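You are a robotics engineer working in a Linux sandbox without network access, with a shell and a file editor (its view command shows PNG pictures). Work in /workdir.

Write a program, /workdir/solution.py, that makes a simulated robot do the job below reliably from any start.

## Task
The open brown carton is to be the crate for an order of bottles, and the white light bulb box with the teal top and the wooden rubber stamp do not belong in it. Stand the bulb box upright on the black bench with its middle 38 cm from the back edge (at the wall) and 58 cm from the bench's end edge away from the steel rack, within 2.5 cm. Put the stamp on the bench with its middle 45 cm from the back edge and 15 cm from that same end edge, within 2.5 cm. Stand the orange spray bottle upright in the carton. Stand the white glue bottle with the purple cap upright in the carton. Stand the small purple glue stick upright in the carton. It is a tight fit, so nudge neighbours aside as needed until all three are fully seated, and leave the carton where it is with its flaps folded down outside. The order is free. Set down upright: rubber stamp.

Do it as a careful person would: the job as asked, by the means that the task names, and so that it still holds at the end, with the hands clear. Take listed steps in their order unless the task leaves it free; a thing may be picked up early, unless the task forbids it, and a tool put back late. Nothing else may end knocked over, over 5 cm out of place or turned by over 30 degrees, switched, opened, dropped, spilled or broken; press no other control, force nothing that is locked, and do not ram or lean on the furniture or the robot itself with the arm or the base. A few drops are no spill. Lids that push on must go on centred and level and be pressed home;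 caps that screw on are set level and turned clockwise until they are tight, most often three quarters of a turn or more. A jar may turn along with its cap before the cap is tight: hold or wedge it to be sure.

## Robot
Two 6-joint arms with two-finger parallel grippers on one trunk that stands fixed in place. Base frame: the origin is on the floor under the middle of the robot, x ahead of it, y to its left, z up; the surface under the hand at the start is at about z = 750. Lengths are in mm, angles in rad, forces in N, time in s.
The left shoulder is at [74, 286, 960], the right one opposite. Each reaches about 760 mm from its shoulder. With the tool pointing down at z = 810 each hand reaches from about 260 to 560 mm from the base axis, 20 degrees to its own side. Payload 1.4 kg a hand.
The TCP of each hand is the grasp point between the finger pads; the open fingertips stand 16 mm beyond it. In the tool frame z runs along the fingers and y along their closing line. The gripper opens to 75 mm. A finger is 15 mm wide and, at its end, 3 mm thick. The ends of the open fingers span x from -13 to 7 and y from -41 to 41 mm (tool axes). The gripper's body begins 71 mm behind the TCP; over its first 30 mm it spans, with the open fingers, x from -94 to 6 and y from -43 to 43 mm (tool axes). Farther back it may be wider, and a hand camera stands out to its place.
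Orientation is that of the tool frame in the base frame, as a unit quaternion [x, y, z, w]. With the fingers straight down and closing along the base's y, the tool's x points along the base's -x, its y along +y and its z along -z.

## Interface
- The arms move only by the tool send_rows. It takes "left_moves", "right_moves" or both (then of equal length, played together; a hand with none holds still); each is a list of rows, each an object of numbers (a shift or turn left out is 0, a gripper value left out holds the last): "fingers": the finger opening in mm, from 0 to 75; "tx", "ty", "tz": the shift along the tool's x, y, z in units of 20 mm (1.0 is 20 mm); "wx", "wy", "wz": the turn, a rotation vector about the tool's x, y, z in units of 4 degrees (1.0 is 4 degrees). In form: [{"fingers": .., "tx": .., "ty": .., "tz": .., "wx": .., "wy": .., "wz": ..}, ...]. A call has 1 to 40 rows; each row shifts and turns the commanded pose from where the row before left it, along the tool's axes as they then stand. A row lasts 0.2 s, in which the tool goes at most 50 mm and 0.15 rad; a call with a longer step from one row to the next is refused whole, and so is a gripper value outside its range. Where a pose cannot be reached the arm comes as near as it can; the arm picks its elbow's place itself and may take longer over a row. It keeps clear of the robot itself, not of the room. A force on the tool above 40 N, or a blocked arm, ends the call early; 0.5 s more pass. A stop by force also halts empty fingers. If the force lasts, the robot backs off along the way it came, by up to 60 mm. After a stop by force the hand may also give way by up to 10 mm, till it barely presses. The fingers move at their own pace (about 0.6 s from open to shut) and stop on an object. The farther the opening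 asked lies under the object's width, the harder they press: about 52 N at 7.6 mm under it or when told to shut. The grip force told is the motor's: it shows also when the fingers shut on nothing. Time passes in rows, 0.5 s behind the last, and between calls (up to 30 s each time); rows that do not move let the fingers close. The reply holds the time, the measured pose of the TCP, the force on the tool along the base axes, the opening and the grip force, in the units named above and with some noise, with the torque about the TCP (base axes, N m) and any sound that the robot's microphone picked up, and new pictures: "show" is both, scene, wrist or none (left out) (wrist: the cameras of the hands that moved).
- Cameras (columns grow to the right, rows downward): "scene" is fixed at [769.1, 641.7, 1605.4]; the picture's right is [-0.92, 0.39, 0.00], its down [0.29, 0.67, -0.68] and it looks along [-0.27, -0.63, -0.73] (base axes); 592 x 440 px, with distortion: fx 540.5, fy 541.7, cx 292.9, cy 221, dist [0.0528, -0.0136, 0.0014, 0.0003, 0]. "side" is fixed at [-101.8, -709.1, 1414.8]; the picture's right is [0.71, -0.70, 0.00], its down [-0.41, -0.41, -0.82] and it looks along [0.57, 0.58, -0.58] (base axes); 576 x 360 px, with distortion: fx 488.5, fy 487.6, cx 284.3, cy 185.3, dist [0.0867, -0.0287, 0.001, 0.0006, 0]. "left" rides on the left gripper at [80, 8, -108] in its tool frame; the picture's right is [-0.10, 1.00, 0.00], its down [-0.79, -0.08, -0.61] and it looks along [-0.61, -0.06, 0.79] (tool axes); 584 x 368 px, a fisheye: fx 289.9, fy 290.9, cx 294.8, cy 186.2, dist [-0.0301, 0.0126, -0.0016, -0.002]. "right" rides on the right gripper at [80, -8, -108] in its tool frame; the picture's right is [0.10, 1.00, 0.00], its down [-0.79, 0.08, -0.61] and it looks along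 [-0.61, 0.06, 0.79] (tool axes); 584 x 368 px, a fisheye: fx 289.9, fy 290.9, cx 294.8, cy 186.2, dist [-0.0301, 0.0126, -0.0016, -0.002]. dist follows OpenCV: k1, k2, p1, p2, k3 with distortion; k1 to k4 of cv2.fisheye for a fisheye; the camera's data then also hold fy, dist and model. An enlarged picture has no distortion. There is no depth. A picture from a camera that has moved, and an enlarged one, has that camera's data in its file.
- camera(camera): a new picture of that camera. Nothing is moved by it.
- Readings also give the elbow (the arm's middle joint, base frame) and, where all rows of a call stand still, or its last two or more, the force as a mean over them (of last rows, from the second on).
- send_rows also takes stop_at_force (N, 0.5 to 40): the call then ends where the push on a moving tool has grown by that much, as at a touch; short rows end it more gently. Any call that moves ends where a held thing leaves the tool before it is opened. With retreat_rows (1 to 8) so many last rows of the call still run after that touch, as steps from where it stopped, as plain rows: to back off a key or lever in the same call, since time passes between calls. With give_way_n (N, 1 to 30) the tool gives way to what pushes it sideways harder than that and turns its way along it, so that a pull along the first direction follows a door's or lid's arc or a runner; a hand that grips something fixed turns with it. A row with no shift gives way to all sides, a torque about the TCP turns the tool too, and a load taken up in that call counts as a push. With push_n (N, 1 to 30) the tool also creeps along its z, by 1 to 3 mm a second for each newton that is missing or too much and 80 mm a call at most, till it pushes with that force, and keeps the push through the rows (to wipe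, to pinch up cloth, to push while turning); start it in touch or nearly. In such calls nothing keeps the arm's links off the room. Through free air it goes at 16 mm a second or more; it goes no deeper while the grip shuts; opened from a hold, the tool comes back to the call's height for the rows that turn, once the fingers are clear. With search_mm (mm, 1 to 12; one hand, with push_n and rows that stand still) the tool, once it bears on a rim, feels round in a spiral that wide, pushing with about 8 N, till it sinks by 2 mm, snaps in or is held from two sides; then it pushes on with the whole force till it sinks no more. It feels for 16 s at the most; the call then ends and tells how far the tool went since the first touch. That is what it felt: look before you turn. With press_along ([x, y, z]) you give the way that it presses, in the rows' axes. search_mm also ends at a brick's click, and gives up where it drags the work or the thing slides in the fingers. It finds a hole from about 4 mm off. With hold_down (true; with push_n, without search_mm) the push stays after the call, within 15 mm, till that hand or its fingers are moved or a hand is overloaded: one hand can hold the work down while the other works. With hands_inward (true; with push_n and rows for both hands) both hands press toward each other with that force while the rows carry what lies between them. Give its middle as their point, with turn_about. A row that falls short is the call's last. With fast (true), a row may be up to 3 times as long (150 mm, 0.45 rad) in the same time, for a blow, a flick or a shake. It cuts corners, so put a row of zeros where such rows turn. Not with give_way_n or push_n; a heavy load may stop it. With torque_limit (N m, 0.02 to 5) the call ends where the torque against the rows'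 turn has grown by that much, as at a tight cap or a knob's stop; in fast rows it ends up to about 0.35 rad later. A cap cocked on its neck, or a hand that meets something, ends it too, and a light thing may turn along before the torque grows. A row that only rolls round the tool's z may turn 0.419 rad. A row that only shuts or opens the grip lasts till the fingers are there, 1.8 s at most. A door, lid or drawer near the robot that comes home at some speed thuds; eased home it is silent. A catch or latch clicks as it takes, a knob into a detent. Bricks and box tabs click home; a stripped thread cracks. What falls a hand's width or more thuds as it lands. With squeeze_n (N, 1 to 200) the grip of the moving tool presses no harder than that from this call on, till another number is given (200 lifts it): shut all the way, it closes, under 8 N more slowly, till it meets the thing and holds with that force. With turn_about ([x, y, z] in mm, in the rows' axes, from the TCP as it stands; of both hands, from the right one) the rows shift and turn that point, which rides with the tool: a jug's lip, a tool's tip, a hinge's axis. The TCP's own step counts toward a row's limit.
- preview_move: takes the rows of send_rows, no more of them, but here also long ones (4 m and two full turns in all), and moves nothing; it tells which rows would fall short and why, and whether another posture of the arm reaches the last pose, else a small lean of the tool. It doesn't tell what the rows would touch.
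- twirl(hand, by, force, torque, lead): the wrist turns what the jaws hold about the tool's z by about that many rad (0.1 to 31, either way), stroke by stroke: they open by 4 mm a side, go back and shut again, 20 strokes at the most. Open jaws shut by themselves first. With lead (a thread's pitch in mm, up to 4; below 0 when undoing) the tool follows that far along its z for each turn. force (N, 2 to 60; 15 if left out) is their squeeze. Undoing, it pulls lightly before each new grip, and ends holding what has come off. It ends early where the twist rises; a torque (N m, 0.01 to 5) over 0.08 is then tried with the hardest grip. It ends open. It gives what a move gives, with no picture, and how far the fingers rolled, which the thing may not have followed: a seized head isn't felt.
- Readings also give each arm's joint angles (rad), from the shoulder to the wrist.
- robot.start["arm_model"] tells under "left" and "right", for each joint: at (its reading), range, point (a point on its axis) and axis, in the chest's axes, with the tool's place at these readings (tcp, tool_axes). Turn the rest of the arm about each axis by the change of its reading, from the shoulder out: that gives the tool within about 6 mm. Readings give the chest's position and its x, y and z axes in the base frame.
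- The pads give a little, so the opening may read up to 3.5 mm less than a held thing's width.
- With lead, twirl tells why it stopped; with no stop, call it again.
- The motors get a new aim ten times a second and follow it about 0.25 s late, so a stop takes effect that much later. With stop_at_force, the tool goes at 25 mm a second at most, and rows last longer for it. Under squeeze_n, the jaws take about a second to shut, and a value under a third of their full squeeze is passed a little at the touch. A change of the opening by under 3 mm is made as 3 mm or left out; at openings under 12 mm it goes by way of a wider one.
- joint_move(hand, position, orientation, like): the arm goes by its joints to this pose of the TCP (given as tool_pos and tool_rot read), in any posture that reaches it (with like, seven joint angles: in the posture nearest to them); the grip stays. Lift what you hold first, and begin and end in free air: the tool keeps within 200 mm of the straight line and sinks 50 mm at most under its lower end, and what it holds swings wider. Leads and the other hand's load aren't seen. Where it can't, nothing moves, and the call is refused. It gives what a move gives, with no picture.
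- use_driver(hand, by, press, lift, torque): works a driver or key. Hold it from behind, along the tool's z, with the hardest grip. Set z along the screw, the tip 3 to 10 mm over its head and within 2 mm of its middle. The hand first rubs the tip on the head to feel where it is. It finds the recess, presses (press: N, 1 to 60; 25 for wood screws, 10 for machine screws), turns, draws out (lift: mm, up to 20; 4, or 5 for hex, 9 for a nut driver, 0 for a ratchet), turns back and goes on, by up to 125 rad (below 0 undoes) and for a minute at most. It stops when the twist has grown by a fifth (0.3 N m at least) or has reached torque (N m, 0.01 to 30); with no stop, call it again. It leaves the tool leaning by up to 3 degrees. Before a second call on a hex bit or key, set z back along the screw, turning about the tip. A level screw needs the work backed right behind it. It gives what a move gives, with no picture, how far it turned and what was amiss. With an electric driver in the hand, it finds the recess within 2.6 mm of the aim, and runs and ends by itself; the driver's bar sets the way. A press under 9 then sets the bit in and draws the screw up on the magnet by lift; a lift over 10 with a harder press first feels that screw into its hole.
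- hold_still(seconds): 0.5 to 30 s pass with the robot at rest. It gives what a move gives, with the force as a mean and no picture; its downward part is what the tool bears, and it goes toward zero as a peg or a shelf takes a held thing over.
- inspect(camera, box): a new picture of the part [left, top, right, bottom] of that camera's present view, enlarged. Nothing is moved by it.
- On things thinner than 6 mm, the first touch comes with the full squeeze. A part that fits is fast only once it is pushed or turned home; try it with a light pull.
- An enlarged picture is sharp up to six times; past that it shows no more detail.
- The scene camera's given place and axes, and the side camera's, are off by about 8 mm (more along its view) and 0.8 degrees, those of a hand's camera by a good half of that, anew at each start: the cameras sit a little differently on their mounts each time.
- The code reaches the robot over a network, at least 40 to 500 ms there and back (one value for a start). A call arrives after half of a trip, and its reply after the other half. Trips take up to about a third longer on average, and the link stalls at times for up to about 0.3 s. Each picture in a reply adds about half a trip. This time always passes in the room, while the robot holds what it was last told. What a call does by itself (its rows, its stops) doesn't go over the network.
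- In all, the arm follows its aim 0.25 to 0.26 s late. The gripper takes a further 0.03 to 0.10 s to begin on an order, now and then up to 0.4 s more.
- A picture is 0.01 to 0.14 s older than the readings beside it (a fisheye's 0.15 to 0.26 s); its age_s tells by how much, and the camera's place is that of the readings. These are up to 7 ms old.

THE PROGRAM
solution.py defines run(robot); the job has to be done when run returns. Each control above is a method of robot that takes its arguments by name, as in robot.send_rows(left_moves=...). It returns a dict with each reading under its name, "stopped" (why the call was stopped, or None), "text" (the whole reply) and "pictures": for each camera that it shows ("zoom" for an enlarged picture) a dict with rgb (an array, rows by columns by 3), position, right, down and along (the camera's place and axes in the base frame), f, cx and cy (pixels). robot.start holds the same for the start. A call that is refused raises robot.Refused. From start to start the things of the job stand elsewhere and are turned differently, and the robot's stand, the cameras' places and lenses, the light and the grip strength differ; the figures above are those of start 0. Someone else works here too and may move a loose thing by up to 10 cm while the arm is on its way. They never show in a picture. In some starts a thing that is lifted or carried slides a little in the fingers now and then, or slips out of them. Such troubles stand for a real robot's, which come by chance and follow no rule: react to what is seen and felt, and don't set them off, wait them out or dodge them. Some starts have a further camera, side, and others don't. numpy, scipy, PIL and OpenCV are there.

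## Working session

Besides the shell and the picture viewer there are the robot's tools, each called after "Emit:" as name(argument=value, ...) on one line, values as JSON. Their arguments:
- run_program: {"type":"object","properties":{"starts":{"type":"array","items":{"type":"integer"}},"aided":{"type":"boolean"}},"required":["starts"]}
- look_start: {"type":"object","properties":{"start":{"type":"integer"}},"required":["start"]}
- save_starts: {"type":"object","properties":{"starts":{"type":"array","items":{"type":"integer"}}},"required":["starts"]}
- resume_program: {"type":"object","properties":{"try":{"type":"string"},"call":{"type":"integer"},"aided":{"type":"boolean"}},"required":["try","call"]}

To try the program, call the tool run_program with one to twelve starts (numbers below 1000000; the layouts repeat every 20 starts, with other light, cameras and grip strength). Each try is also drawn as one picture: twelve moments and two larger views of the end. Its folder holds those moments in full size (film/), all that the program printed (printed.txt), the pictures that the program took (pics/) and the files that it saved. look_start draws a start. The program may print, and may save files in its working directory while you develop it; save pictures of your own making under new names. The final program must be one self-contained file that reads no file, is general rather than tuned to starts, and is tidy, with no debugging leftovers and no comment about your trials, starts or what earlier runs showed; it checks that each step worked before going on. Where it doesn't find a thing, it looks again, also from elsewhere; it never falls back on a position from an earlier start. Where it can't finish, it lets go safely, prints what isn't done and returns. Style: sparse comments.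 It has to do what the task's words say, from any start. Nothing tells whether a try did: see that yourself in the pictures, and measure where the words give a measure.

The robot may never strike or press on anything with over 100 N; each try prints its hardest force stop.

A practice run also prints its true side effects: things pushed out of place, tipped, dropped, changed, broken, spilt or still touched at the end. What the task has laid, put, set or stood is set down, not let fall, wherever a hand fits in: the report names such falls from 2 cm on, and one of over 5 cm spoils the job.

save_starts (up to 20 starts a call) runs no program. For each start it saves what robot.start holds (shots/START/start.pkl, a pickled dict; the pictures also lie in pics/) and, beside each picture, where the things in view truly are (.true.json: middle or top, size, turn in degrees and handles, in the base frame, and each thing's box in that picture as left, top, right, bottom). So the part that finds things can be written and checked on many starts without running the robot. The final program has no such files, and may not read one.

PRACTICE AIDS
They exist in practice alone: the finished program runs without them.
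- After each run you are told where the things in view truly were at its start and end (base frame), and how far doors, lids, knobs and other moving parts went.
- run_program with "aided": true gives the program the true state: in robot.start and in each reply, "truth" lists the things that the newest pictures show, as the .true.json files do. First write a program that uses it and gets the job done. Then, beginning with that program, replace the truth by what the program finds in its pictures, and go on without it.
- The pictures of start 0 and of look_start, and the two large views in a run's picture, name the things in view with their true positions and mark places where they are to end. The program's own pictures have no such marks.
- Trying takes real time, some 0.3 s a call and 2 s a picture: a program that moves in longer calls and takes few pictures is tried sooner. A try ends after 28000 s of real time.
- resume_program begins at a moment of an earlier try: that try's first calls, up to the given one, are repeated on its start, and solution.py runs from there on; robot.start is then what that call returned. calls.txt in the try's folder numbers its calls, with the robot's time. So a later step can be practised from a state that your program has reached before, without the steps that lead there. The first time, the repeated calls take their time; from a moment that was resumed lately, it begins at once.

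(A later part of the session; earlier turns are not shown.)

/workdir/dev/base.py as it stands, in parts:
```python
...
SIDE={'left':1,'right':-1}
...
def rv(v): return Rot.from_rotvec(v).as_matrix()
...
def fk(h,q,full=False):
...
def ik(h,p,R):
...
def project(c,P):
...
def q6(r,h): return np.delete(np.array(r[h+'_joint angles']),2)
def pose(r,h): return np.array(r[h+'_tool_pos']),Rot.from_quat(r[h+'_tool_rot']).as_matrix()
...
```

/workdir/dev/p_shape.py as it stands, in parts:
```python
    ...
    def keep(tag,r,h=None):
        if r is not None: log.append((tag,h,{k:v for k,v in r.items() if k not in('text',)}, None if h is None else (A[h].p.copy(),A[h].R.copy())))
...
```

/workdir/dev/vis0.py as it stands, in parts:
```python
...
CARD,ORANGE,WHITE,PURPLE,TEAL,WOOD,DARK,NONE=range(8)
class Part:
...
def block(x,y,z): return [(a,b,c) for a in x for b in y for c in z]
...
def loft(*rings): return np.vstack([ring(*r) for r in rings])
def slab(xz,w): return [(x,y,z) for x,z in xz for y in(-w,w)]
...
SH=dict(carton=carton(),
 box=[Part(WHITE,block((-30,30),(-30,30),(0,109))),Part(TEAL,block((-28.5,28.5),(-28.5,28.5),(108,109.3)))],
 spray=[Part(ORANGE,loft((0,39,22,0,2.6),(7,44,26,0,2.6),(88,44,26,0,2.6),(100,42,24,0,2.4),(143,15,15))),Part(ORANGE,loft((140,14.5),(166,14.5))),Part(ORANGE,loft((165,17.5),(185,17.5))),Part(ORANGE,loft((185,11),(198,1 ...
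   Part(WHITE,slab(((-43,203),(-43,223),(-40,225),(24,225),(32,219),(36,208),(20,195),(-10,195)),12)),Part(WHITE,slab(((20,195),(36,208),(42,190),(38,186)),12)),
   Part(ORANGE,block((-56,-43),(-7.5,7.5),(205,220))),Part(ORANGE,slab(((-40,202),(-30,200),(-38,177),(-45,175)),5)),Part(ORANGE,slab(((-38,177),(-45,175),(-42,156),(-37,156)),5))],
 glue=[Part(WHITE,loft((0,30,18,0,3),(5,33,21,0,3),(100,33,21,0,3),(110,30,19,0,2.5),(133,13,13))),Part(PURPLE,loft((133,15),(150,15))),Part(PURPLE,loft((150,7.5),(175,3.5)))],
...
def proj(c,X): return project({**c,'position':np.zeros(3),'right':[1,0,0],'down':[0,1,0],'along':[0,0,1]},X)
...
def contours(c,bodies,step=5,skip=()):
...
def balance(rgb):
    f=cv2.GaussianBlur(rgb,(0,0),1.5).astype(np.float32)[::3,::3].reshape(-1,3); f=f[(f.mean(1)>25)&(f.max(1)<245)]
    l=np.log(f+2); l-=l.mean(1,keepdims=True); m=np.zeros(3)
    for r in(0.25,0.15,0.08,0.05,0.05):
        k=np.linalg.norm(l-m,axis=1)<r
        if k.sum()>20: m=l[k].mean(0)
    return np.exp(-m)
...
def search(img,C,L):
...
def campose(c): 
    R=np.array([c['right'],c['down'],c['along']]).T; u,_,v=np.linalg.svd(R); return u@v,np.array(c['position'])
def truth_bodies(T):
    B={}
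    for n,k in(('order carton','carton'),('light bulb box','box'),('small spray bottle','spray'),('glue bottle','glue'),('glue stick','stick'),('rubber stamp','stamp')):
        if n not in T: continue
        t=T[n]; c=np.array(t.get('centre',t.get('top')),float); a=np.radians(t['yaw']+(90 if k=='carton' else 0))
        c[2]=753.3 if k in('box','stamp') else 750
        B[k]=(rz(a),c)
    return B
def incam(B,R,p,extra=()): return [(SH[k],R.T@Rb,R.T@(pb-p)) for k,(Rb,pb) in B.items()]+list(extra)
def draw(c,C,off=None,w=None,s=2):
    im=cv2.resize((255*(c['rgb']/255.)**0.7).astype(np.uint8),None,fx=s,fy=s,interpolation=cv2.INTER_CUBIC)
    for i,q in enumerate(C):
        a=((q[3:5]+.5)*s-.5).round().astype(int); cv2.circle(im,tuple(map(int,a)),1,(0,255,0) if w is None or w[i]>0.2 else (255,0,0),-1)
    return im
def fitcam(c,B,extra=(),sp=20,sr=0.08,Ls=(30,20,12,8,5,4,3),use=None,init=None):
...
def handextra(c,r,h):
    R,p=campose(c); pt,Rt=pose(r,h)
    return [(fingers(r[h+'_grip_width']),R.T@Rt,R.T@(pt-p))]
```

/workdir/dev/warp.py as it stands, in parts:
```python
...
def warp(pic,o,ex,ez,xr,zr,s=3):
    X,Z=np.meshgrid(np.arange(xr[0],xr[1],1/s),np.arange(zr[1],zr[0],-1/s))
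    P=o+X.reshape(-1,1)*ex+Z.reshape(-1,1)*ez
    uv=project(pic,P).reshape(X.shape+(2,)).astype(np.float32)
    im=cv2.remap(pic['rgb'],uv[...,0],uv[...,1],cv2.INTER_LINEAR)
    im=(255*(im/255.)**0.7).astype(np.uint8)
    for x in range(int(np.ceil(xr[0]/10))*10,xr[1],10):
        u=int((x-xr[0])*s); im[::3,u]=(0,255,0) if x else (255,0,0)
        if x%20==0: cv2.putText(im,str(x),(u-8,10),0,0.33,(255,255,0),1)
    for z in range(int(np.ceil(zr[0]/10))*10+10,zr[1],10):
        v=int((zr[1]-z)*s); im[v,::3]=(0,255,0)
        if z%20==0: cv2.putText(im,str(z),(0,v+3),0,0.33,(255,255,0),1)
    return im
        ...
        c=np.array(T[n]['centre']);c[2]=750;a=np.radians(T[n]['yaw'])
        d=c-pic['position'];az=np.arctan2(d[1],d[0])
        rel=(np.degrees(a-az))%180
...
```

View /workdir/dev/t.png

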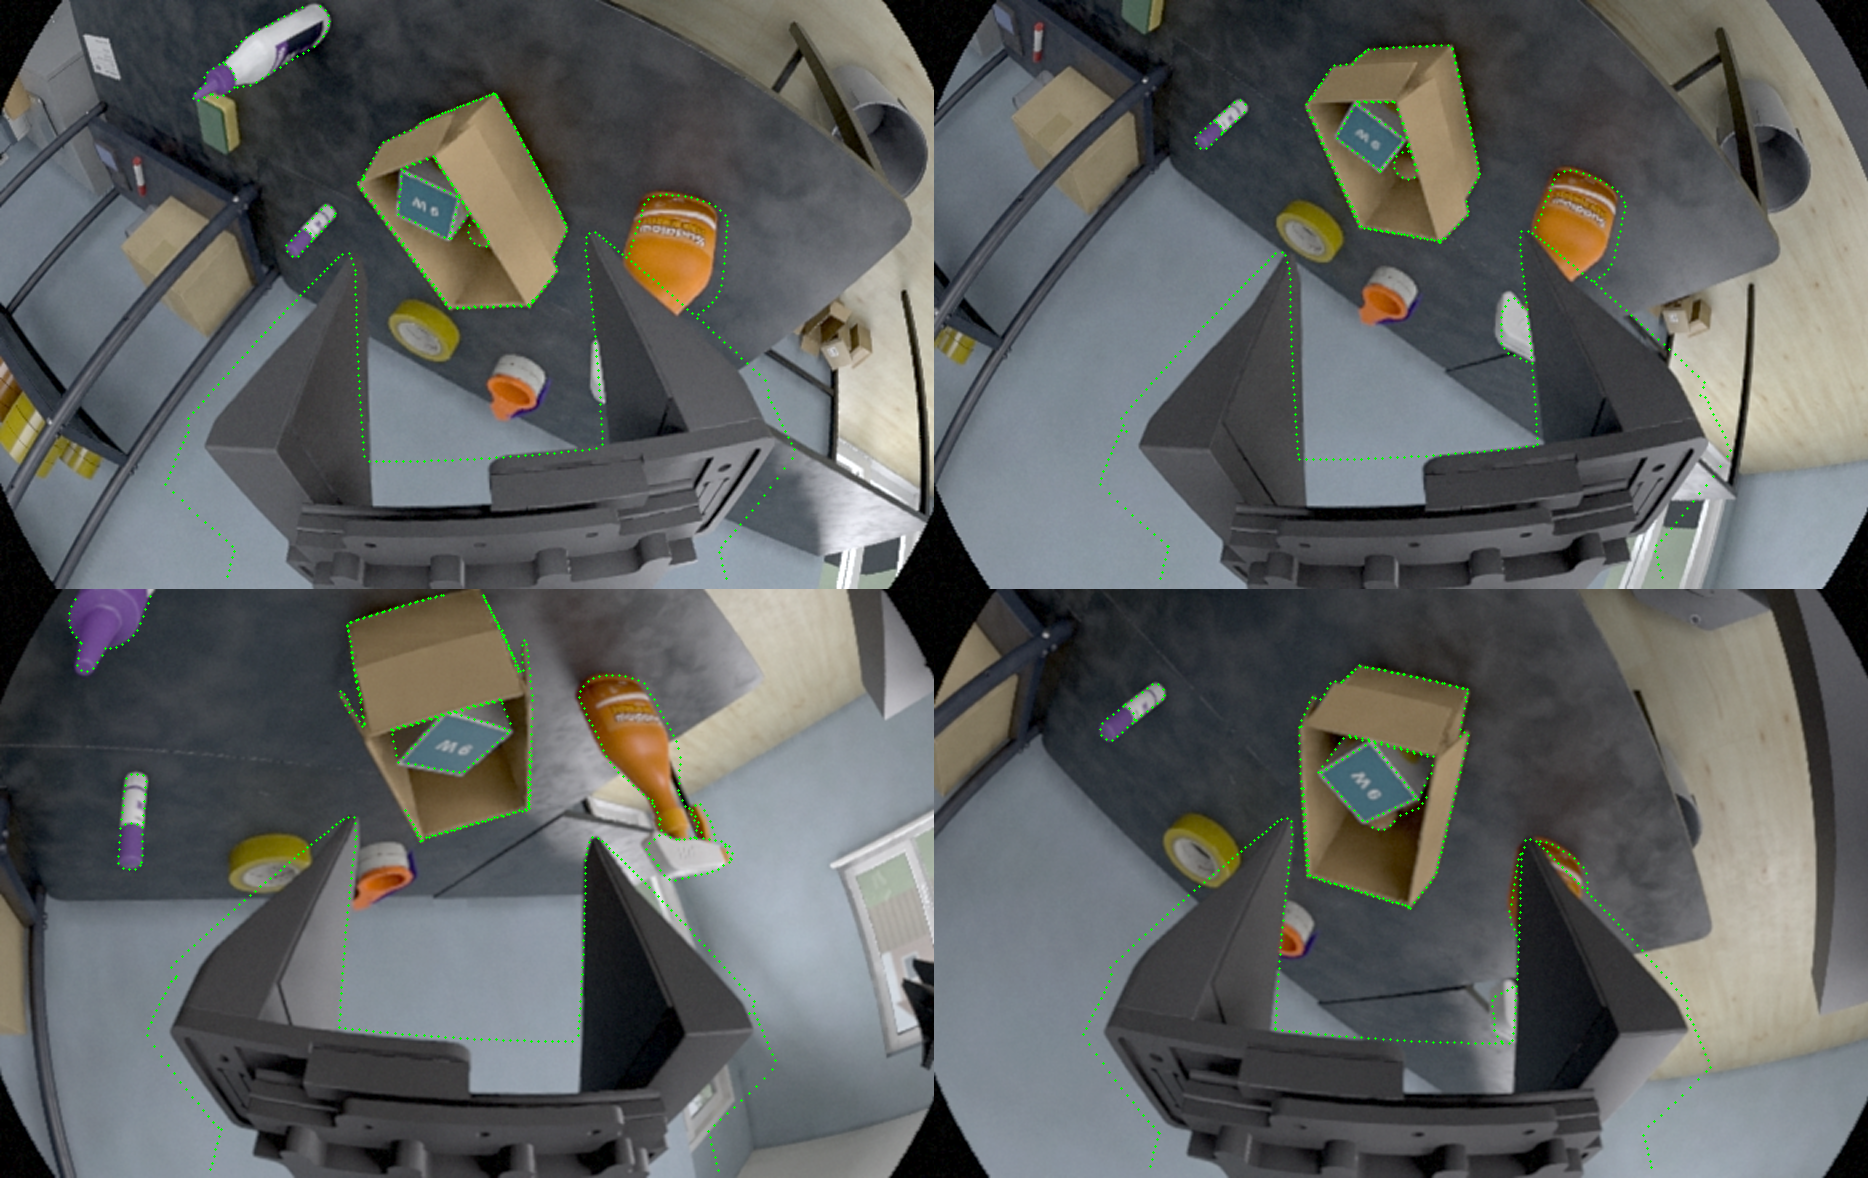

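```bash
cd /workdir/dev; cat > shapefit.py <<'E'
import vis0
from vis0 import *
import json,sys,os
np.set_printoptions(precision=1,suppress=True,linewidth=150)
P0=dict(cl=87.5,cw=52.5,ch=120.,ce=118.,fl=86.,fw=50.,fy=66.5,fz=71.,ex=101.5,ez=68.,hy=53.5,hz=121.5,gx=88.5,gz=118.5,
 bw=30.,bh=109.,tw=28.5,
 sx=5.5,sa0=39.,sb0=22.,sz1=7.,sa=44.,sb=26.,sz2=85.,sz3=100.,sa3=42.,sb3=24.,sz4=143.,se=2.6,se3=2.4,nr=14.5,cr=17.5,cz0=165.,cz1=185.,str=11.,
 hw=12.,h0=-43.,h0z=203.,ht=225.,h1=24.,h2=32.,h2z=219.,h3=36.,h3z=208.,h4=42.,h4z=190.,h5=38.,h5z=186.,h6=20.,hb=195.,n0=-55.,nw=7.5,nz0=205.,nz1=220.,
 t0=-40.,t1=-30.,t2=-38.,t3=-45.,t4=-42.,t5=-37.,tz=156.,tw2=5.,
 ga0=30.,gb0=18.,ga=33.,gb=21.,gz2=100.,gz3=110.,ga3=30.,gb3=19.,ge=3.,ge3=2.5,gn=13.,gc=15.,gc0=133.,gc1=150.,gr0=7.5,gr1=3.5,gt=175.,
 kr=12.,kc=12.4,kz=58.,kz1=94.,kt=97.,kr1=9.5,
 mr=16.,mz=62.)
def shapes(P):
    g=type('o',(),P); S={}
    c=[(CARD,block((-g.cl,g.cl),(-g.cw,g.cw),(0,3)))]
    for s in(-1,1):
        c+=[(CARD,block((-g.cl,g.cl),((g.cw-3)*s,g.cw*s),(0,g.ch))),(CARD,block(((g.cl-3)*s,g.cl*s),(-g.cw,g.cw),(0,g.ce)))]
        c+=[(CARD,[(x,s*y,z) for x in(-g.fl,g.fl) for y,z in((g.hy-2.5,g.hz-.5),(g.hy,g.hz),(g.fy-2.5,g.fz-.5),(g.fy,g.fz))])]
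        c+=[(CARD,[(s*x,y,z) for y in(-g.fw,g.fw) for x,z in((g.gx-2.5,g.gz-.5),(g.gx,g.gz),(g.ex-2.5,g.ez-.5),(g.ex,g.ez))])]
    S['carton']=c
    S['box']=[(WHITE,block((-g.bw,g.bw),(-g.bw,g.bw),(0,g.bh))),(TEAL,block((-g.tw,g.tw),(-g.tw,g.tw),(g.bh-1,g.bh+.3)))]
    sp=[(ORANGE,loft((0,g.sa0,g.sb0,0,g.se),(g.sz1,g.sa,g.sb,0,g.se),(g.sz2,g.sa,g.sb,0,g.se),(g.sz3,g.sa3,g.sb3,0,g.se3),(g.sz4,g.nr,g.nr))),(ORANGE,loft((135,g.nr),(g.cz0+1,g.nr))),(ORANGE,loft((g.cz0,g.cr),(g.cz1,g.cr))),(ORANGE,loft((g.cz1,g.str),(198,g.str))),
     (WHITE,slab(((g.h0,g.h0z),(g.h0,g.ht-2),(g.h0+3,g.ht),(g.h1,g.ht),(g.h2,g.h2z),(g.h3,g.h3z),(g.h6,g.hb),(-10,g.hb)),g.hw)),(WHITE,slab(((g.h6,g.hb),(g.h3,g.h3z),(g.h4,g.h4z),(g.h5,g.h5z)),g.hw)),
     (ORANGE,block((g.n0,g.h0),(-g.nw,g.nw),(g.nz0,g.nz1))),(ORANGE,slab(((g.t0,202),(g.t1,200),(g.t2,177),(g.t3,175)),g.tw2)),(ORANGE,slab(((g.t2,177),(g.t3,175),(g.t4,g.tz),(g.t5,g.tz)),g.tw2))]
    S['spray']=[(c,np.array(v)+[g.sx,0,0]) for c,v in sp]
    S['glue']=[(WHITE,loft((0,g.ga0,g.gb0,0,g.ge),(5,g.ga,g.gb,0,g.ge),(g.gz2,g.ga,g.gb,0,g.ge),(g.gz3,g.ga3,g.gb3,0,g.ge3),(g.gc0,g.gn,g.gn))),(PURPLE,loft((g.gc0,g.gc),(g.gc1,g.gc))),(PURPLE,loft((g.gc1,g.gr0),(g.gt,g.gr1)))]
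    S['stick']=[(WHITE,loft((0,g.kr),(g.kz,g.kr))),(PURPLE,loft((g.kz,g.kc),(g.kz1,g.kc),(g.kt,g.kr1)))]
    S['stamp']=[(WOOD,block((-31,31),(-16,16),(4,24))),(WOOD,loft((24,8),(50,7))),(WOOD,loft(*[(g.mz+g.mr*np.sin(a),g.mr*np.cos(a)) for a in np.radians([-60,-30,0,30,55,80])]))]
    return {k:[(c,np.array(v,float)) for c,v in p] for k,p in S.items()}
def install(P):
    S=shapes(P)
    for k in S: SH[k]=[Part(c,v) for c,v in S[k]]
    return S
def views():
    V=[]
    for run in ('003_start1','003_start4','003_start9','004_start13','005_start19'):
        L=pickle.load(open(f'../runs/{run}/log.pkl','rb')); T={t['name']:t for t in L[0][2]['truth']}; B=truth_bodies(T)
        groups={}
        for i,(tag,h,r,cmd) in enumerate(L):
            if tag=='hand': groups[i]=dict(B=B,pics=[r['pictures'][h]],ex=handextra(r['pictures'][h],r,h),run=run,h=h,r=r,cmd=cmd)
            elif tag.startswith('level'): groups[i-1]['pics'].append(r['pictures']['zoom'])
            elif tag in('scene','side'): groups[tag]=dict(B=B,pics=[r['pictures'][tag]],ex=[],run=run,h=tag)
            elif ':' in tag: groups[tag.split(':')[0]]['pics'].append(r['pictures']['zoom'])
        V+=groups.values()
    return V
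if __name__=='__main__':
    P=json.load(open('shape.json')) if os.path.exists('shape.json') else dict(P0); keys=list(P0); install(P); V=views()
    for v in V:
        R,p,C,r,w,cov=fitcam(v['pics'][0],v['B'],v['ex']); v['R'],v['p']=R,p
        v['img']=[c['rgb'].astype(np.float32)*balance(v['pics'][0]['rgb']).astype(np.float32) for c in v['pics']]
    for it,L in enumerate((8,6,5,4,4,3,3,3)):
        S=install(P); n=len(keys); H=np.eye(n)/np.array([0.3 if k in('se','se3','ge','ge3') else 2. for k in keys])**2; gr=H@np.array([P[k]-P0[k] for k in keys]); keep=[]
        allv={k:np.vstack([v for c,v in S[k]]) for k in S}
        dv={k:np.stack([np.vstack([v for c,v in shapes({**P,q:P[q]+.01})[k]])-allv[k] for q in keys],-1)/.01 for k in S}
        tot=[]
        for v in V:
            R,p=v['R'],v['p']; names=list(v['B']); Js=[];rs=[];ws=[]
            for c,img in zip(v['pics'],v['img']):
                z=c['f']/v['pics'][0]['f']; z=max(1,z**0.6)
                C=contours(c,incam(v['B'],R,p,v['ex']),4*z,[len(names)])
                if len(C)<5: continue
                off,e=search(img,C,int(L*z)); nn=C[:,5:7]
                Xw=np.array([v['B'][names[int(q[8])]][0]@q[:3]+v['B'][names[int(q[8])]][1] for q in C])
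                f=lambda d,X=Xw:((proj(c,(X-p-d[:3])@(rv(d[3:])@R))-C[:,3:5])*nn).sum(1)
                Jc=np.stack([f(np.eye(6)[k]*h)/h for k,h in enumerate([.01]*3+[1e-5]*3)],1); Jp=np.zeros((len(C),n))
                for b,k in enumerate(names):
                    for i in np.nonzero(C[:,8]==b)[0]:
                        A=allv[k]; d=A-C[i,:3]; dn=np.linalg.norm(d,axis=1)+1e-9; u=d/dn[:,None]; G=u@u.T+1e-9*np.add.outer(dn,dn); a,b2=np.unravel_index(G.argmin(),G.shape)
                        D=(dv[k][a]*dn[b2]+dv[k][b2]*dn[a])/(dn[a]+dn[b2]); Jp[i]=-Jc[i,:3]@v['B'][k][0]@D
                sc=max(0.7,L/4)*z; Js.append(np.hstack([Jc,Jp])); rs.append(-off); ws.append(np.clip(e/.4,0,1)**2/(1+(off/sc)**2)**2/sc**2); tot+=list(abs(off[e>.3])/z)
            J=np.vstack(Js);r=np.concatenate(rs);w=np.concatenate(ws); A=J.T@(J*w[:,None]); b=J.T@(w*r)
            Ai=np.linalg.inv(A[:6,:6]+np.diag([1/25.]*3+[1/0.02**2]*3)); H+=A[6:,6:]-A[6:,:6]@Ai@A[:6,6:]; gr+=b[6:]-A[6:,:6]@Ai@b[:6]; keep.append((Ai,A[:6,6:],b[:6]))
        d=-np.linalg.solve(H,gr)
        for k,x in zip(keys,d): P[k]+=x
        for v,(Ai,Bm,b) in zip(V,keep):
            x=-Ai@(b+Bm@d); v['p']=v['p']+x[:3]; v['R']=rv(x[3:])@v['R']
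        print(it,np.median(tot).round(3),abs(d).max().round(2))
    print({k:round(float(v),1) for k,v in P.items()}); json.dump(P,open('shape.json','w')); install(P)
    pickle.dump([{k:x for k,x in v.items() if k!='img'} for v in V],open('views.pkl','wb'))
    ims=[]
    for v in V:
        if v['run'] in('004_start13','005_start19'):
            c=v['pics'][1]; ims.append(cv2.resize(draw(c,contours(c,incam(v['B'],v['R'],v['p']),5),s=1.6),None,fx=1,fy=1))
    Hh=max(i.shape[0] for i in ims)
    cv2.imwrite('t.png',np.hstack([np.pad(i[:,i.shape[1]//4:3*i.shape[1]//4],((0,Hh-i.shape[0]),(0,0),(0,0))) for i in ims])[...,::-1])
E
time python3 shapefit.py; python3 shapefit.py | tail -2
```

```text
0 0.524 4.69
1 0.336 2.98
2 0.273 1.35
3 0.25 1.23
4 0.24 0.82
5 0.234 0.86
6 0.227 0.69
7 0.221 0.51
{'cl': 87.6, 'cw': 52.8, 'ch': 121.5, 'ce': 118.6, 'fl': 86.2, 'fw': 48.2, 'fy': 65.9, 'fz': 72.0, 'ex': 100.9, 'ez': 68.6, 'hy': 53.1, 'hz': 121.3, 'gx': 87.9, 'gz': 118.4, 'bw': 30.3, 'bh': 110.0, 'tw': 27.2, 'sx': 8.3, 'sa0': 37.1, 'sb0': 23.1, 'sz1': 4.0, 'sa': 41.1, 'sb': 26.2, 'sz2': 79.4, 'sz3': 94.9, 'sa3': 35.2, 'sb3': 22.5, 'sz4': 138.3, 'se': 2.6, 'se3': 2.4, 'nr': 13.5, 'cr': 16.4, 'cz0': 162.6, 'cz1': 180.6, 'str': 10.7, 'hw': 11.6, 'h0': -44.4, 'h0z': 205.0, 'ht': 222.7, 'h1': 18.7, 'h2': 30.7, 'h2z': 215.0, 'h3': 32.9, 'h3z': 207.9, 'h4': 39.1, 'h4z': 185.1, 'h5': 33.1, 'h5z': 181.5, 'h6': 14.6, 'hb': 193.4, 'n0': -57.3, 'nw': 7.5, 'nz0': 206.5, 'nz1': 221.4, 't0': -39.5, 't1': -30.7, 't2': -39.3, 't3': -46.6, 't4': -43.5, 't5': -38.6, 'tz': 155.7, 'tw2': 6.1, 'ga0': 30.5, 'gb0': 19.2, 'ga': 33.2, 'gb': 21.2, 'gz2': 95.4, 'gz3': 106.5, 'ga3': 27.2, 'gb3': 18.1, 'ge': 2.7, 'ge3': 2.5, 'gn': 10.0, 'gc': 14.6, 'gc0': 132.8, 'gc1': 147.6, 'gr0': 8.0, 'gr1': 3.4, 'gt':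 174.3, 'kr': 12.4, 'kc': 12.5, 'kz': 59.1, 'kz1': 94.3, 'kt': 96.5, 'kr1': 9.7, 'mr': 16.6, 'mz': 60.4}
7 0.221 0.28
{'cl': 87.6, 'cw': 52.8, 'ch': 121.6, 'ce': 118.6, 'fl': 86.2, 'fw': 48.2, 'fy': 65.9, 'fz': 72.1, 'ex': 100.9, 'ez': 68.6, 'hy': 53.1, 'hz': 121.3, 'gx': 87.9, 'gz': 118.4, 'bw': 30.3, 'bh': 110.0, 'tw': 27.2, 'sx': 8.3, 'sa0': 36.0, 'sb0': 22.9, 'sz1': 3.9, 'sa': 41.1, 'sb': 26.2, 'sz2': 79.2, 'sz3': 94.7, 'sa3': 35.3, 'sb3': 22.2, 'sz4': 138.2, 'se': 2.6, 'se3': 2.4, 'nr': 13.5, 'cr': 16.4, 'cz0': 162.7, 'cz1': 180.0, 'str': 10.7, 'hw': 11.6, 'h0': -44.4, 'h0z': 204.9, 'ht': 222.7, 'h1': 17.5, 'h2': 30.4, 'h2z': 215.6, 'h3': 33.0, 'h3z': 207.6, 'h4': 39.1, 'h4z': 185.0, 'h5': 33.2, 'h5z': 181.4, 'h6': 14.4, 'hb': 193.5, 'n0': -57.3, 'nw': 7.5, 'nz0': 206.4, 'nz1': 221.4, 't0': -39.5, 't1': -30.7, 't2': -39.3, 't3': -46.6, 't4': -43.5, 't5': -38.6, 'tz': 155.7, 'tw2': 6.2, 'ga0': 30.5, 'gb0': 19.3, 'ga': 33.2, 'gb': 21.2, 'gz2': 95.4, 'gz3': 106.4, 'ga3': 27.3, 'gb3': 17.9, 'ge': 2.7, 'ge3': 2.5, 'gn': 10.0, 'gc': 14.6, 'gc0': 132.8, 'gc1': 147.6, 'gr0': 8.0, 'gr1': 3.4, 'gt': 174.3, 'kr': 12.4, 'kc': 12.5, 'kz': 59.1, 'kz1': 94.3, 'kt': 96.4, 'kr1': 9.8, 'mr': 16.6, 'mz': 60.4}
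real	0m38.669s
user	1m2.693s
sys	0m0.519s
```

View /workdir/dev/t.png

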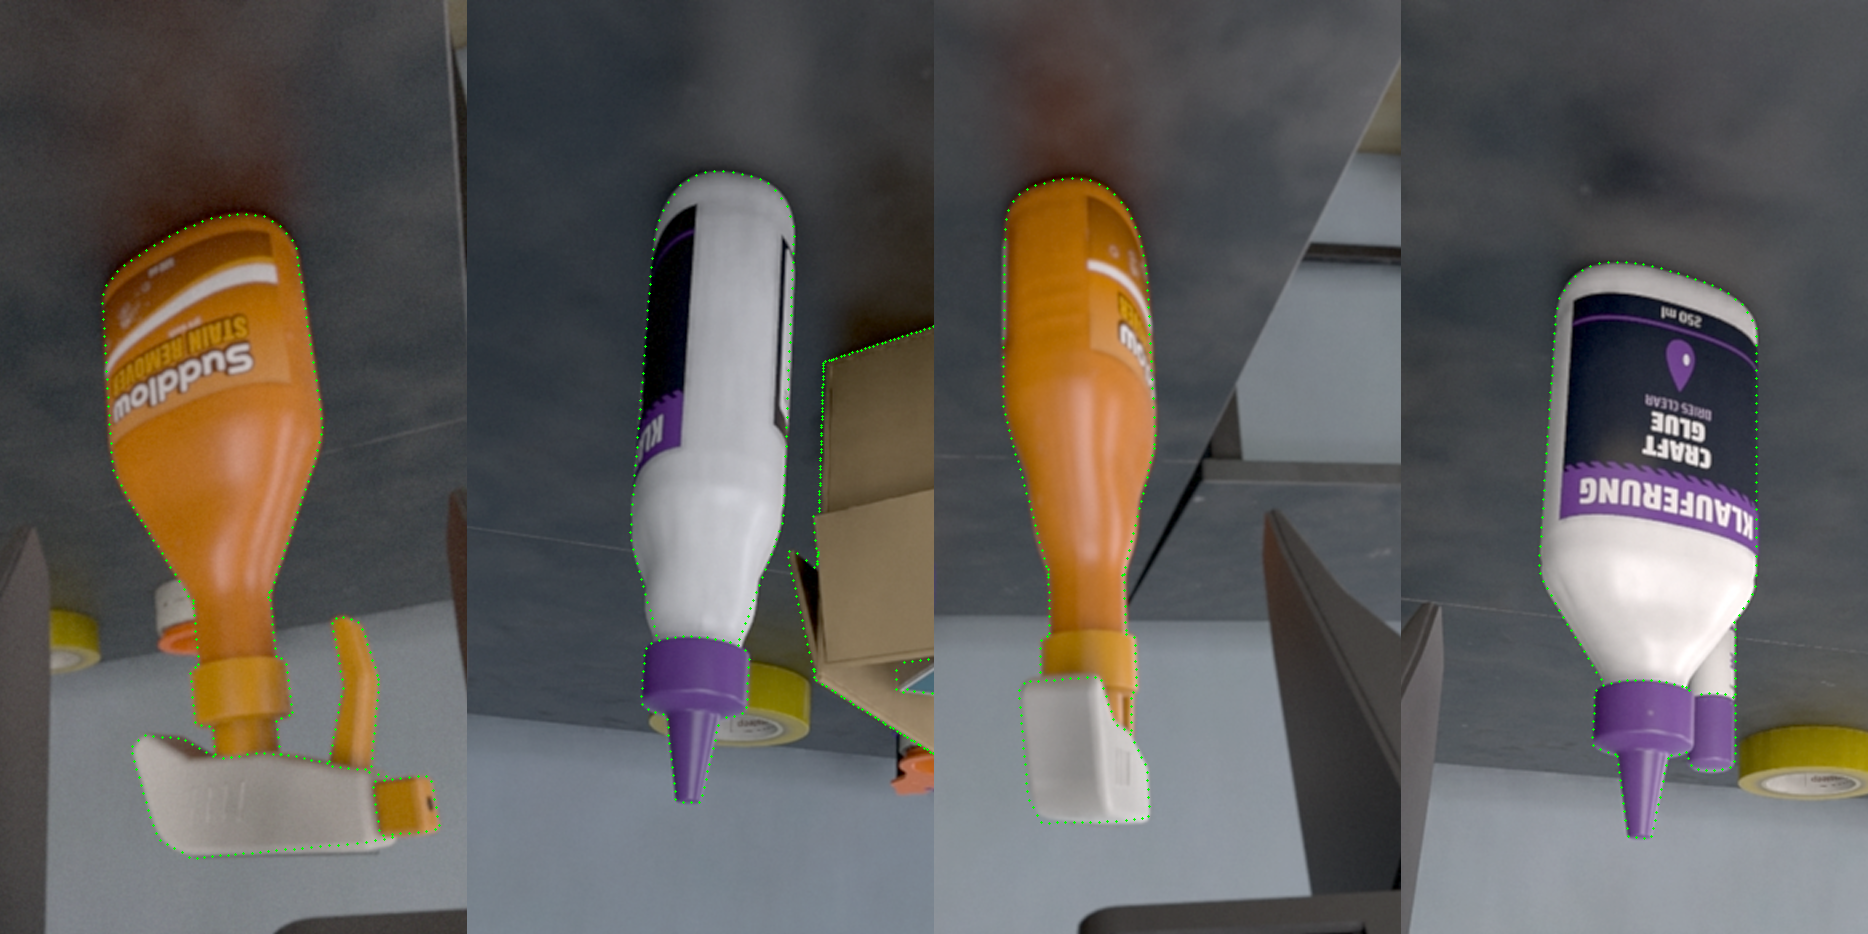

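```bash
cd /workdir/dev; cat > armerr.py <<'E'
from vis0 import *
from scipy.optimize import least_squares
np.set_printoptions(precision=2,suppress=True,linewidth=170)
V=pickle.load(open('views.pkl','rb'))
def jac(h,q):
    p,R=fk(h,q); J=[]
    for i in range(6):
        p2,R2=fk(h,q+np.eye(6)[i]*1e-5); J.append(np.r_[p2-p,Rot.from_matrix(R2@R.T).as_rotvec()]/1e-5)
    return np.array(J).T
def pot(h,q):
    p,R,(p1,p2,p3,p4)=fk(h,q,True)
    return 9.81e-3*(1.3*(p1[2]+p2[2])/2+1.0*(p2[2]+p3[2])/2+0.45*(p3[2]+p4[2])/2+0.4*p4[2]+0.7*(p+R@[-44,0,-95])[2])
def tau(h,q): return np.array([-(pot(h,q+np.eye(6)[i]*1e-4)-pot(h,q))/1e-4 for i in range(6)])
if __name__=='__main__':
  for run in ('003_start1','003_start4','003_start9'):
    for h in SIDE:
        D=[v for v in V if v['run']==run and v['h']==h]
        Q=[q6(v['r'],h) for v in D]; TA=[tau(h,q) for q in Q]
        M=[]
        for v in D:
            R0,p0=campose(v['pics'][0]); pt,Rt=pose(v['r'],h); M.append((Rt.T@R0,Rt.T@(p0-pt)))
        Rm=Rot.from_matrix([m[0] for m in M]).mean().as_matrix(); pm=np.mean([m[1] for m in M],0)
        def res(x,mode,pr=True):
            out=[]
            for v,q,t in zip(D,Q,TA):
                dq=np.radians(x[:6]+(x[12:18]*t if mode>0 else 0))
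                p,R=fk(h,q+dq); p0,R0=fk(h,q)
                if mode>1: p=p+x[18:21]
                Rc=R@rv(np.radians(x[9:12]))@Rm; pc=p+R@(pm+x[6:9])
                out.append(np.r_[v['p']-pc,np.degrees(Rot.from_matrix(v['R']@Rc.T).as_rotvec())*5])
            if not pr: return np.array(out)
            return np.r_[np.ravel(out),x[:6]/3,x[6:9]/4,x[9:12]/.5,x[12:18]/2,x[18:]/10]
        for mode in (0,1,2):
            s=least_squares(res,np.zeros(21),args=(mode,)); r=res(s.x,mode,False)
            print(run,h,mode,'rms mm',np.sqrt((r[:,:3]**2).mean()).round(2),'deg',(np.sqrt((r[:,3:]**2).mean())/5).round(2),'off',s.x[:6],'mount',s.x[6:12],'c',s.x[12:18] if mode else '',s.x[18:] if mode>1 else '')
  print(np.array(TA))
E
python3 armerr.py
```

```text
003_start1 left 0 rms mm 1.48 deg 0.15 off [ 0.09  1.06 -1.06  2.48  2.67  1.8 ] mount [-6.62 -0.65  3.71  0.22  0.13 -0.04] c  
003_start1 left 1 rms mm 1.38 deg 0.16 off [ 0.12  1.42 -0.45  2.35  2.72  1.83] mount [-6.47 -0.55  4.03  0.28  0.15 -0.05] c [-0.   -0.06 -0.14  0.46 -0.27  0.  ] 
003_start1 left 2 rms mm 0.7 deg 0.14 off [ 0.16 -0.92  1.35  1.75  2.62  1.88] mount [-4.98 -1.04 -0.88  0.2   0.03 -0.03] c [-0.    0.02 -0.01  0.74  0.74 -0.  ] [ 9.53 -5.27 -2.1 ]
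003_start1 right 0 rms mm 2.69 deg 0.3 off [-2.23  1.68 -0.94  3.87 -1.69 -0.93] mount [-1.58 -3.78 -5.76 -0.07 -0.12  0.11] c  
003_start1 right 1 rms mm 2.53 deg 0.31 off [-2.23  2.12 -4.    4.27 -1.7  -0.92] mount [-1.54 -3.72 -6.35 -0.09 -0.12  0.1 ] c [-0.   -0.05  0.54 -0.77 -0.21  0.  ] 
003_start1 right 2 rms mm 0.88 deg 0.12 off [ 0.08 -0.13 -0.7   3.58 -0.92  1.16] mount [ 0.15 -0.57 -6.07  0.33 -0.21  0.05] c [-0.    0.03  0.36 -0.54  0.16 -0.  ] [15.97 -6.06  2.36]
003_start4 left 0 rms mm 2.66 deg 0.3 off [ 1.9  -1.73  2.74 -4.45  1.37  0.36] mount [ 0.77  6.52 -8.64  0.29  0.52 -0.23] c  
003_start4 left 1 rms mm 2.18 deg 0.33 off [ 1.85 -2.22  9.19 -4.82  1.38  0.33] mount [ 0.47  6.04 -7.68  0.35  0.53 -0.21] c [ 0.    0.06 -1.19  0.85  0.89  0.  ] 
003_start4 left 2 rms mm 0.48 deg 0.1 off [-0.2  -0.36  0.14 -3.36  0.37 -1.37] mount [ 1.26  7.17 -0.31  0.27  0.24 -0.2 ] c [-0.    0.03 -0.02 -0.01  0.54 -0.  ] [-15.91  -3.77   1.24]
003_start4 right 0 rms mm 1.22 deg 0.21 off [ 0.89  0.07  0.48 -1.36  1.01 -4.48] mount [ 2.41  4.25 -7.42 -0.57  0.29 -0.27] c  
003_start4 right 1 rms mm 1.2 deg 0.2 off [ 0.9  -0.2  -0.07 -1.13  1.02 -4.46] mount [ 2.4   4.23 -7.18 -0.57  0.28 -0.27] c [ 0.    0.05  0.09 -0.24  0.23  0.  ] 
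003_start4 right 2 rms mm 0.84 deg 0.14 off [ 0.22 -0.35  1.79 -1.85  0.78 -5.07] mount [ 2.71  2.11 -6.5  -0.67  0.27 -0.22] c [ 0.    0.04 -0.11  0.03  0.09 -0.  ] [-3.15  4.76  2.8 ]
003_start9 left 0 rms mm 1.25 deg 0.18 off [-1.49  0.78 -0.24  2.21 -2.14  0.89] mount [-1.2   0.05 -3.34 -0.31 -0.01 -0.03] c  
003_start9 left 1 rms mm 1.19 deg 0.17 off [-1.49  0.83 -3.    2.82 -2.17  0.89] mount [-1.18  0.13 -3.19 -0.33 -0.06 -0.03] c [-0.    0.    0.47 -0.72  0.69  0.  ] 
003_start9 left 2 rms mm 0.62 deg 0.13 off [-0.59  0.22  0.53  1.67 -1.81  1.66] mount [-0.31 -1.1  -3.12 -0.45 -0.1  -0.01] c [ 0.    0.01  0.11 -0.48  0.86  0.  ] [5.46 4.13 3.9 ]
003_start9 right 0 rms mm 1.93 deg 0.16 off [ 0.08  1.44 -1.38  2.64  1.66  0.47] mount [-3.28 -1.07 -0.71 -0.35  0.02  0.06] c  
003_start9 right 1 rms mm 1.39 deg 0.18 off [ 0.08  1.63 -9.72  3.4   1.64  0.46] mount [-2.9  -1.13 -0.29 -0.29  0.05  0.06] c [ 0.   -0.    1.44 -0.99 -0.17  0.  ] 
003_start9 right 2 rms mm 0.73 deg 0.16 off [0.48 0.17 0.31 1.57 1.79 0.82] mount [-2.1  -0.6  -2.86 -0.29  0.08  0.05] c [-0.    0.02  0.07  0.28 -0.03 -0.  ] [7.4  0.37 2.07]
[[-0.    6.14  5.74  0.66  0.22 -0.  ]
 [-0.    7.15  5.32  0.44 -0.1  -0.  ]
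 [-0.    8.64  5.31  0.31 -0.01 -0.  ]
 [-0.    8.79  5.4   0.45  0.13 -0.  ]
 [-0.    0.51  6.08  1.11  0.05 -0.  ]
 [-0.    8.67  5.33  0.46  0.04 -0.  ]
 [-0.    5.04  5.72  0.67 -0.21 -0.  ]
 [-0.    9.08  5.34  0.46 -0.12 -0.  ]
 [-0.    6.75  5.61  0.65  0.2  -0.  ]]
```

```bash
cd /workdir/dev; cat > t2.py <<'E'
from armerr import *
import shapefit,json
from warp import warp
shapefit.install(json.load(open('shape.json')))
for run in ('003_start1','003_start4'):
  for h in SIDE:
    D=[v for v in V if v['run']==run and v['h']==h]
    for v in D[:5]:
        p,R=pose(v['r'],h); pc,Rc=v['cmd']
        print(run,h,'dp',p-pc,'dq',np.degrees(q6(v['r'],h)-ik(h,pc,Rc)),'F',v['r'][h+'_wrist_force'])
ims=[]
for run,h in (('003_start4','scene'),('003_start4','side'),('003_start1','scene')):
    v=[v for v in V if v['run']==run and v['h']==h][0]
    c=dict(v['pics'][0]); print(run,h,v['p']-c['position'],np.degrees(Rot.from_matrix(v['R']@campose(c)[0].T).as_rotvec()))
    c.update(position=v['p'],right=v['R'][:,0],down=v['R'][:,1],along=v['R'][:,2])
    o=v['B']['carton'][1]
    X,Y=np.meshgrid(np.arange(-300,680,1.5),np.arange(520,-1000,-1.5)); P=o+np.stack([X,Y,0*X],-1).reshape(-1,3)
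    uv=project(c,P).reshape(X.shape+(2,)).astype(np.float32); im=cv2.remap(c['rgb'],uv[...,0],uv[...,1],cv2.INTER_LINEAR); im=(255*(im/255.)**.6).astype(np.uint8)
    for x in range(-300,680,100): im[::4,int((x+300)/1.5)]=(0,255,0); cv2.putText(im,str(x),(int((x+300)/1.5),12),0,.4,(255,255,0))
    for y in range(-900,520,100): im[int((520-y)/1.5),::4]=(0,255,0); cv2.putText(im,str(y),(0,int((520-y)/1.5)),0,.4,(255,255,0))
    im[::2,int(870/1.5)]=(255,0,0)
    ims.append(im)
cv2.imwrite('t.png',np.hstack(ims)[...,::-1])
E
python3 t2.py
```

```text
003_start1 left dp [-3.1 -0.9  1.4] dq [ 0.2 -0.8  1.  -0.5 -0.3  0.1] F [-5.1, 6.0, -5.6]
003_start1 left dp [-1.5 -1.6 -0.8] dq [ 0.5  0.3 -0.1  0.4  0.2  0.5] F [-0.9, -1.4, 0.1]
003_start1 left dp [-2.  -0.7  0.2] dq [ 0.4 -0.8  1.  -0.7  0.4  0.5] F [-3.3, 0.9, -4.3]
003_start1 left dp [-0.1  2.1  0.4] dq [-0.  -0.3  0.2  0.1  0.4 -0.2] F [-1.4, 0.8, -0.7]
003_start1 left dp [ 0.7 -1.7  0.1] dq [-0.2  0.4 -0.3  0.  -0.4 -0.3] F [2.7, -2.4, 2.2]
003_start1 right dp [-1.5 -1.4  3.3] dq [-0.2 -0.4 -0.2  0.5 -0.4  0.5] F [-1.4, -1.2, 0.9]
003_start1 right dp [-0.8 -1.7  0.5] dq [-0.3 -0.4  0.4 -0.1 -0.5 -0.5] F [-1.9, -3.6, -2.8]
003_start1 right dp [-0.2  0.5  0.3] dq [ 0.5  0.4 -0.7  0.7  0.8  0.6] F [2.0, 2.2, 1.8]
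003_start1 right dp [-0.4 -3.3 -0.3] dq [-0.3 -0.6  0.6 -0.  -0.4 -0.2] F [-1.1, -3.3, -1.4]
003_start1 right dp [ 1.7 -1.8 -4.9] dq [-0.3  0.3  0.7 -0.3  0.1  0.2] F [-2.4, -2.6, -5.3]
003_start4 left dp [-3.  -2.4 -0.6] dq [ 0.5  0.   0.   0.  -0.2  0.3] F [1.5, 0.7, -0.1]
003_start4 left dp [ 1.6 -1.9 -3.4] dq [ 0.5  0.6 -0.  -0.2  0.5  0. ] F [0.5, -0.7, -1.0]
003_start4 left dp [-0.8 -0.7  0.7] dq [ 0.2  0.3 -0.5  0.5  0.2  0.6] F [0.9, -1.0, 2.0]
003_start4 left dp [-2.   0.9 -0.4] dq [ 0.1 -0.6  0.5 -0.  -0.2 -0. ] F [-0.5, 1.8, -3.0]
003_start4 left dp [-0.7 -0.4  1.3] dq [ 0.3  0.4 -0.8  0.9  0.3  0.7] F [-0.2, -2.8, 1.8]
003_start4 right dp [ 0.8 -0.6  3.6] dq [-0.3 -0.  -0.8  0.6 -0.2 -0.4] F [-3.1, -3.0, -2.7]
003_start4 right dp [0.3 1.2 0.4] dq [-0.2  0.4 -0.5  0.2 -0.5  0.3] F [0.6, 1.3, 1.6]
003_start4 right dp [-0.7 -1.6  4.1] dq [-0.1 -0.4 -0.4  0.6  0.1  0.1] F [-4.0, -4.0, -2.9]
003_start4 right dp [1.5 2.2 2.6] dq [ 0.7  0.8 -1.3  0.7  0.8  0.7] F [1.7, 1.1, 3.3]
003_start4 right dp [1.9 0.3 2.9] dq [-0.2 -0.3 -0.2 -0.4 -0.4 -0.3] F [-0.4, -1.4, 1.0]
003_start4 scene [-0.4  0.5  3.3] [ 0.1 -0.3  0.2]
003_start4 side [-0.2  0.8  5.1] [-0.3 -0.2 -0.5]
003_start1 scene [  0.8  -7.7 -14.8] [ 0.4  0.8 -0.5]
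```

View /workdir/dev/t.png

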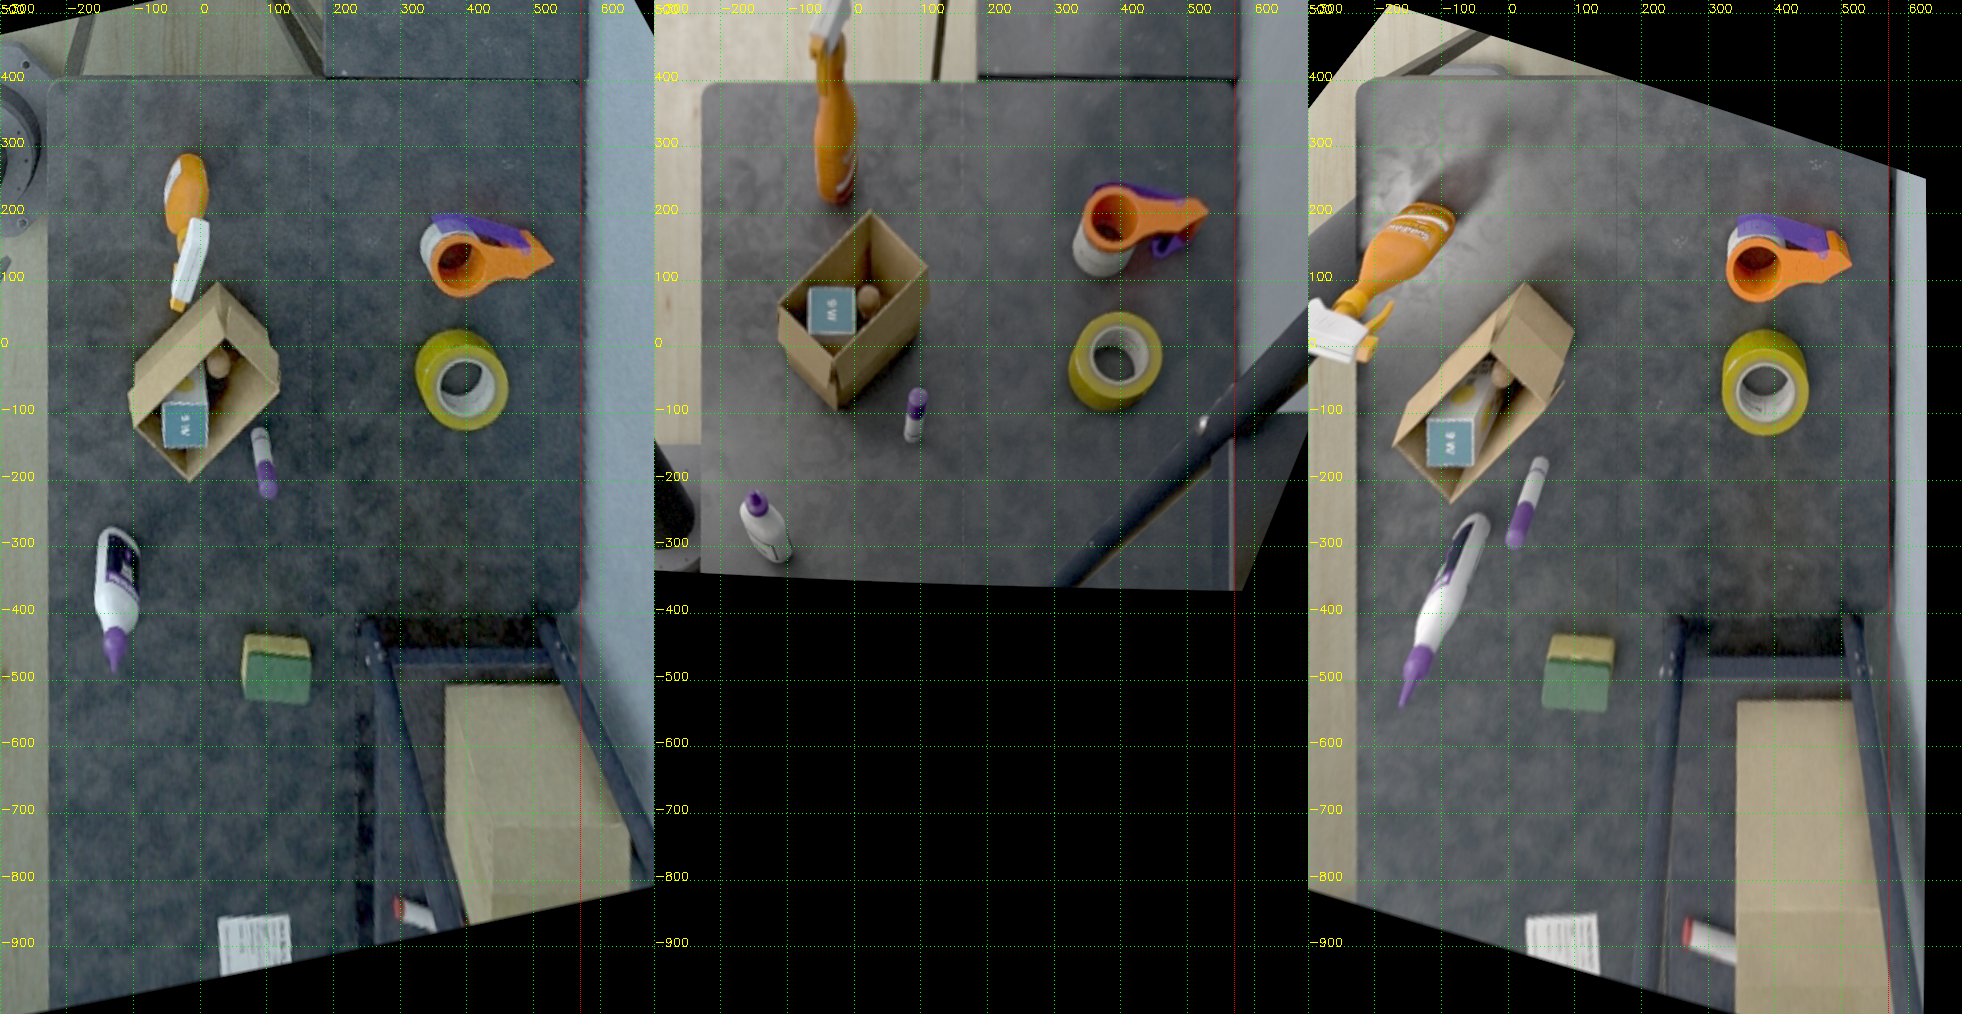

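```bash
cd /workdir/dev; cat > t3.py <<'E'
from armerr import *
from warp import warp
mount={('003_start1','left'):[-4.98,-1.04,-0.88,0.2,0.03,-0.03],('003_start4','left'):[1.26,7.17,-0.31,0.27,0.24,-0.2],('003_start9','left'):[-0.31,-1.1,-3.12,-0.45,-0.1,-0.01],('003_start1','right'):[0.15,-0.57,-6.07,0.33,-0.21,0.05]}
rows=[[],[]]
for (run,h),m in mount.items():
    v=[v for v in V if v['run']==run and v['h']==h][0]; c=dict(v['pics'][0])
    R0,p0=campose(c); pt,Rt=pose(v['r'],h); Rm=Rt.T@R0; pm=Rt.T@(p0-pt); print(pm,Rm.round(4).tolist())
    Rm=rv(np.radians(m[3:]))@Rm; c.update(position=pm+m[:3],right=Rm[:,0],down=Rm[:,1],along=Rm[:,2])
    rows[0].append(warp(c,np.array([7,0,0.]),np.array([0,1.,0]),np.array([0,0,-1.]),(-78,78),(-30,90),3))
    rows[1].append(warp(c,np.array([0,-37.5*SIDE[h],0.]),np.array([1.,0,0]),np.array([0,0,-1.]),(-126,30),(-30,90),3))
v=[v for v in V if v['run']=='003_start4' and v['h']=='scene'][0]; c=dict(v['pics'][0]); c.update(position=v['p'],right=v['R'][:,0],down=v['R'][:,1],along=v['R'][:,2])
a=warp(c,np.array([0,0,852.]),np.array([0,1.,0]),np.array([1.,0,0]),(-624,624),(-200,250),1.5)
cv2.imwrite('t.png',np.vstack([np.hstack(r) for r in rows]+[a])[...,::-1])
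E
python3 t3.py; sed -i 's/X,Z=np.meshgrid/X,Z=np.meshgrid/' warp.py
```

```text
[  79.6     7.59 -106.82] [[-0.0985, -0.7869, -0.6092], [0.9951, -0.0775, -0.0608], [0.0006, -0.6122, 0.7907]]
[  80.35    7.2  -107.54] [[-0.0959, -0.7871, -0.6093], [0.9954, -0.0777, -0.0563], [-0.003, -0.6119, 0.791]]
[  80.29    8.75 -107.5 ] [[-0.0961, -0.7868, -0.6096], [0.9954, -0.0773, -0.0571], [-0.0022, -0.6123, 0.7906]]
[  79.33   -7.77 -108.48] [[0.0953, -0.7873, -0.6092], [0.9955, 0.0751, 0.0586], [-0.0004, -0.612, 0.7909]]
```

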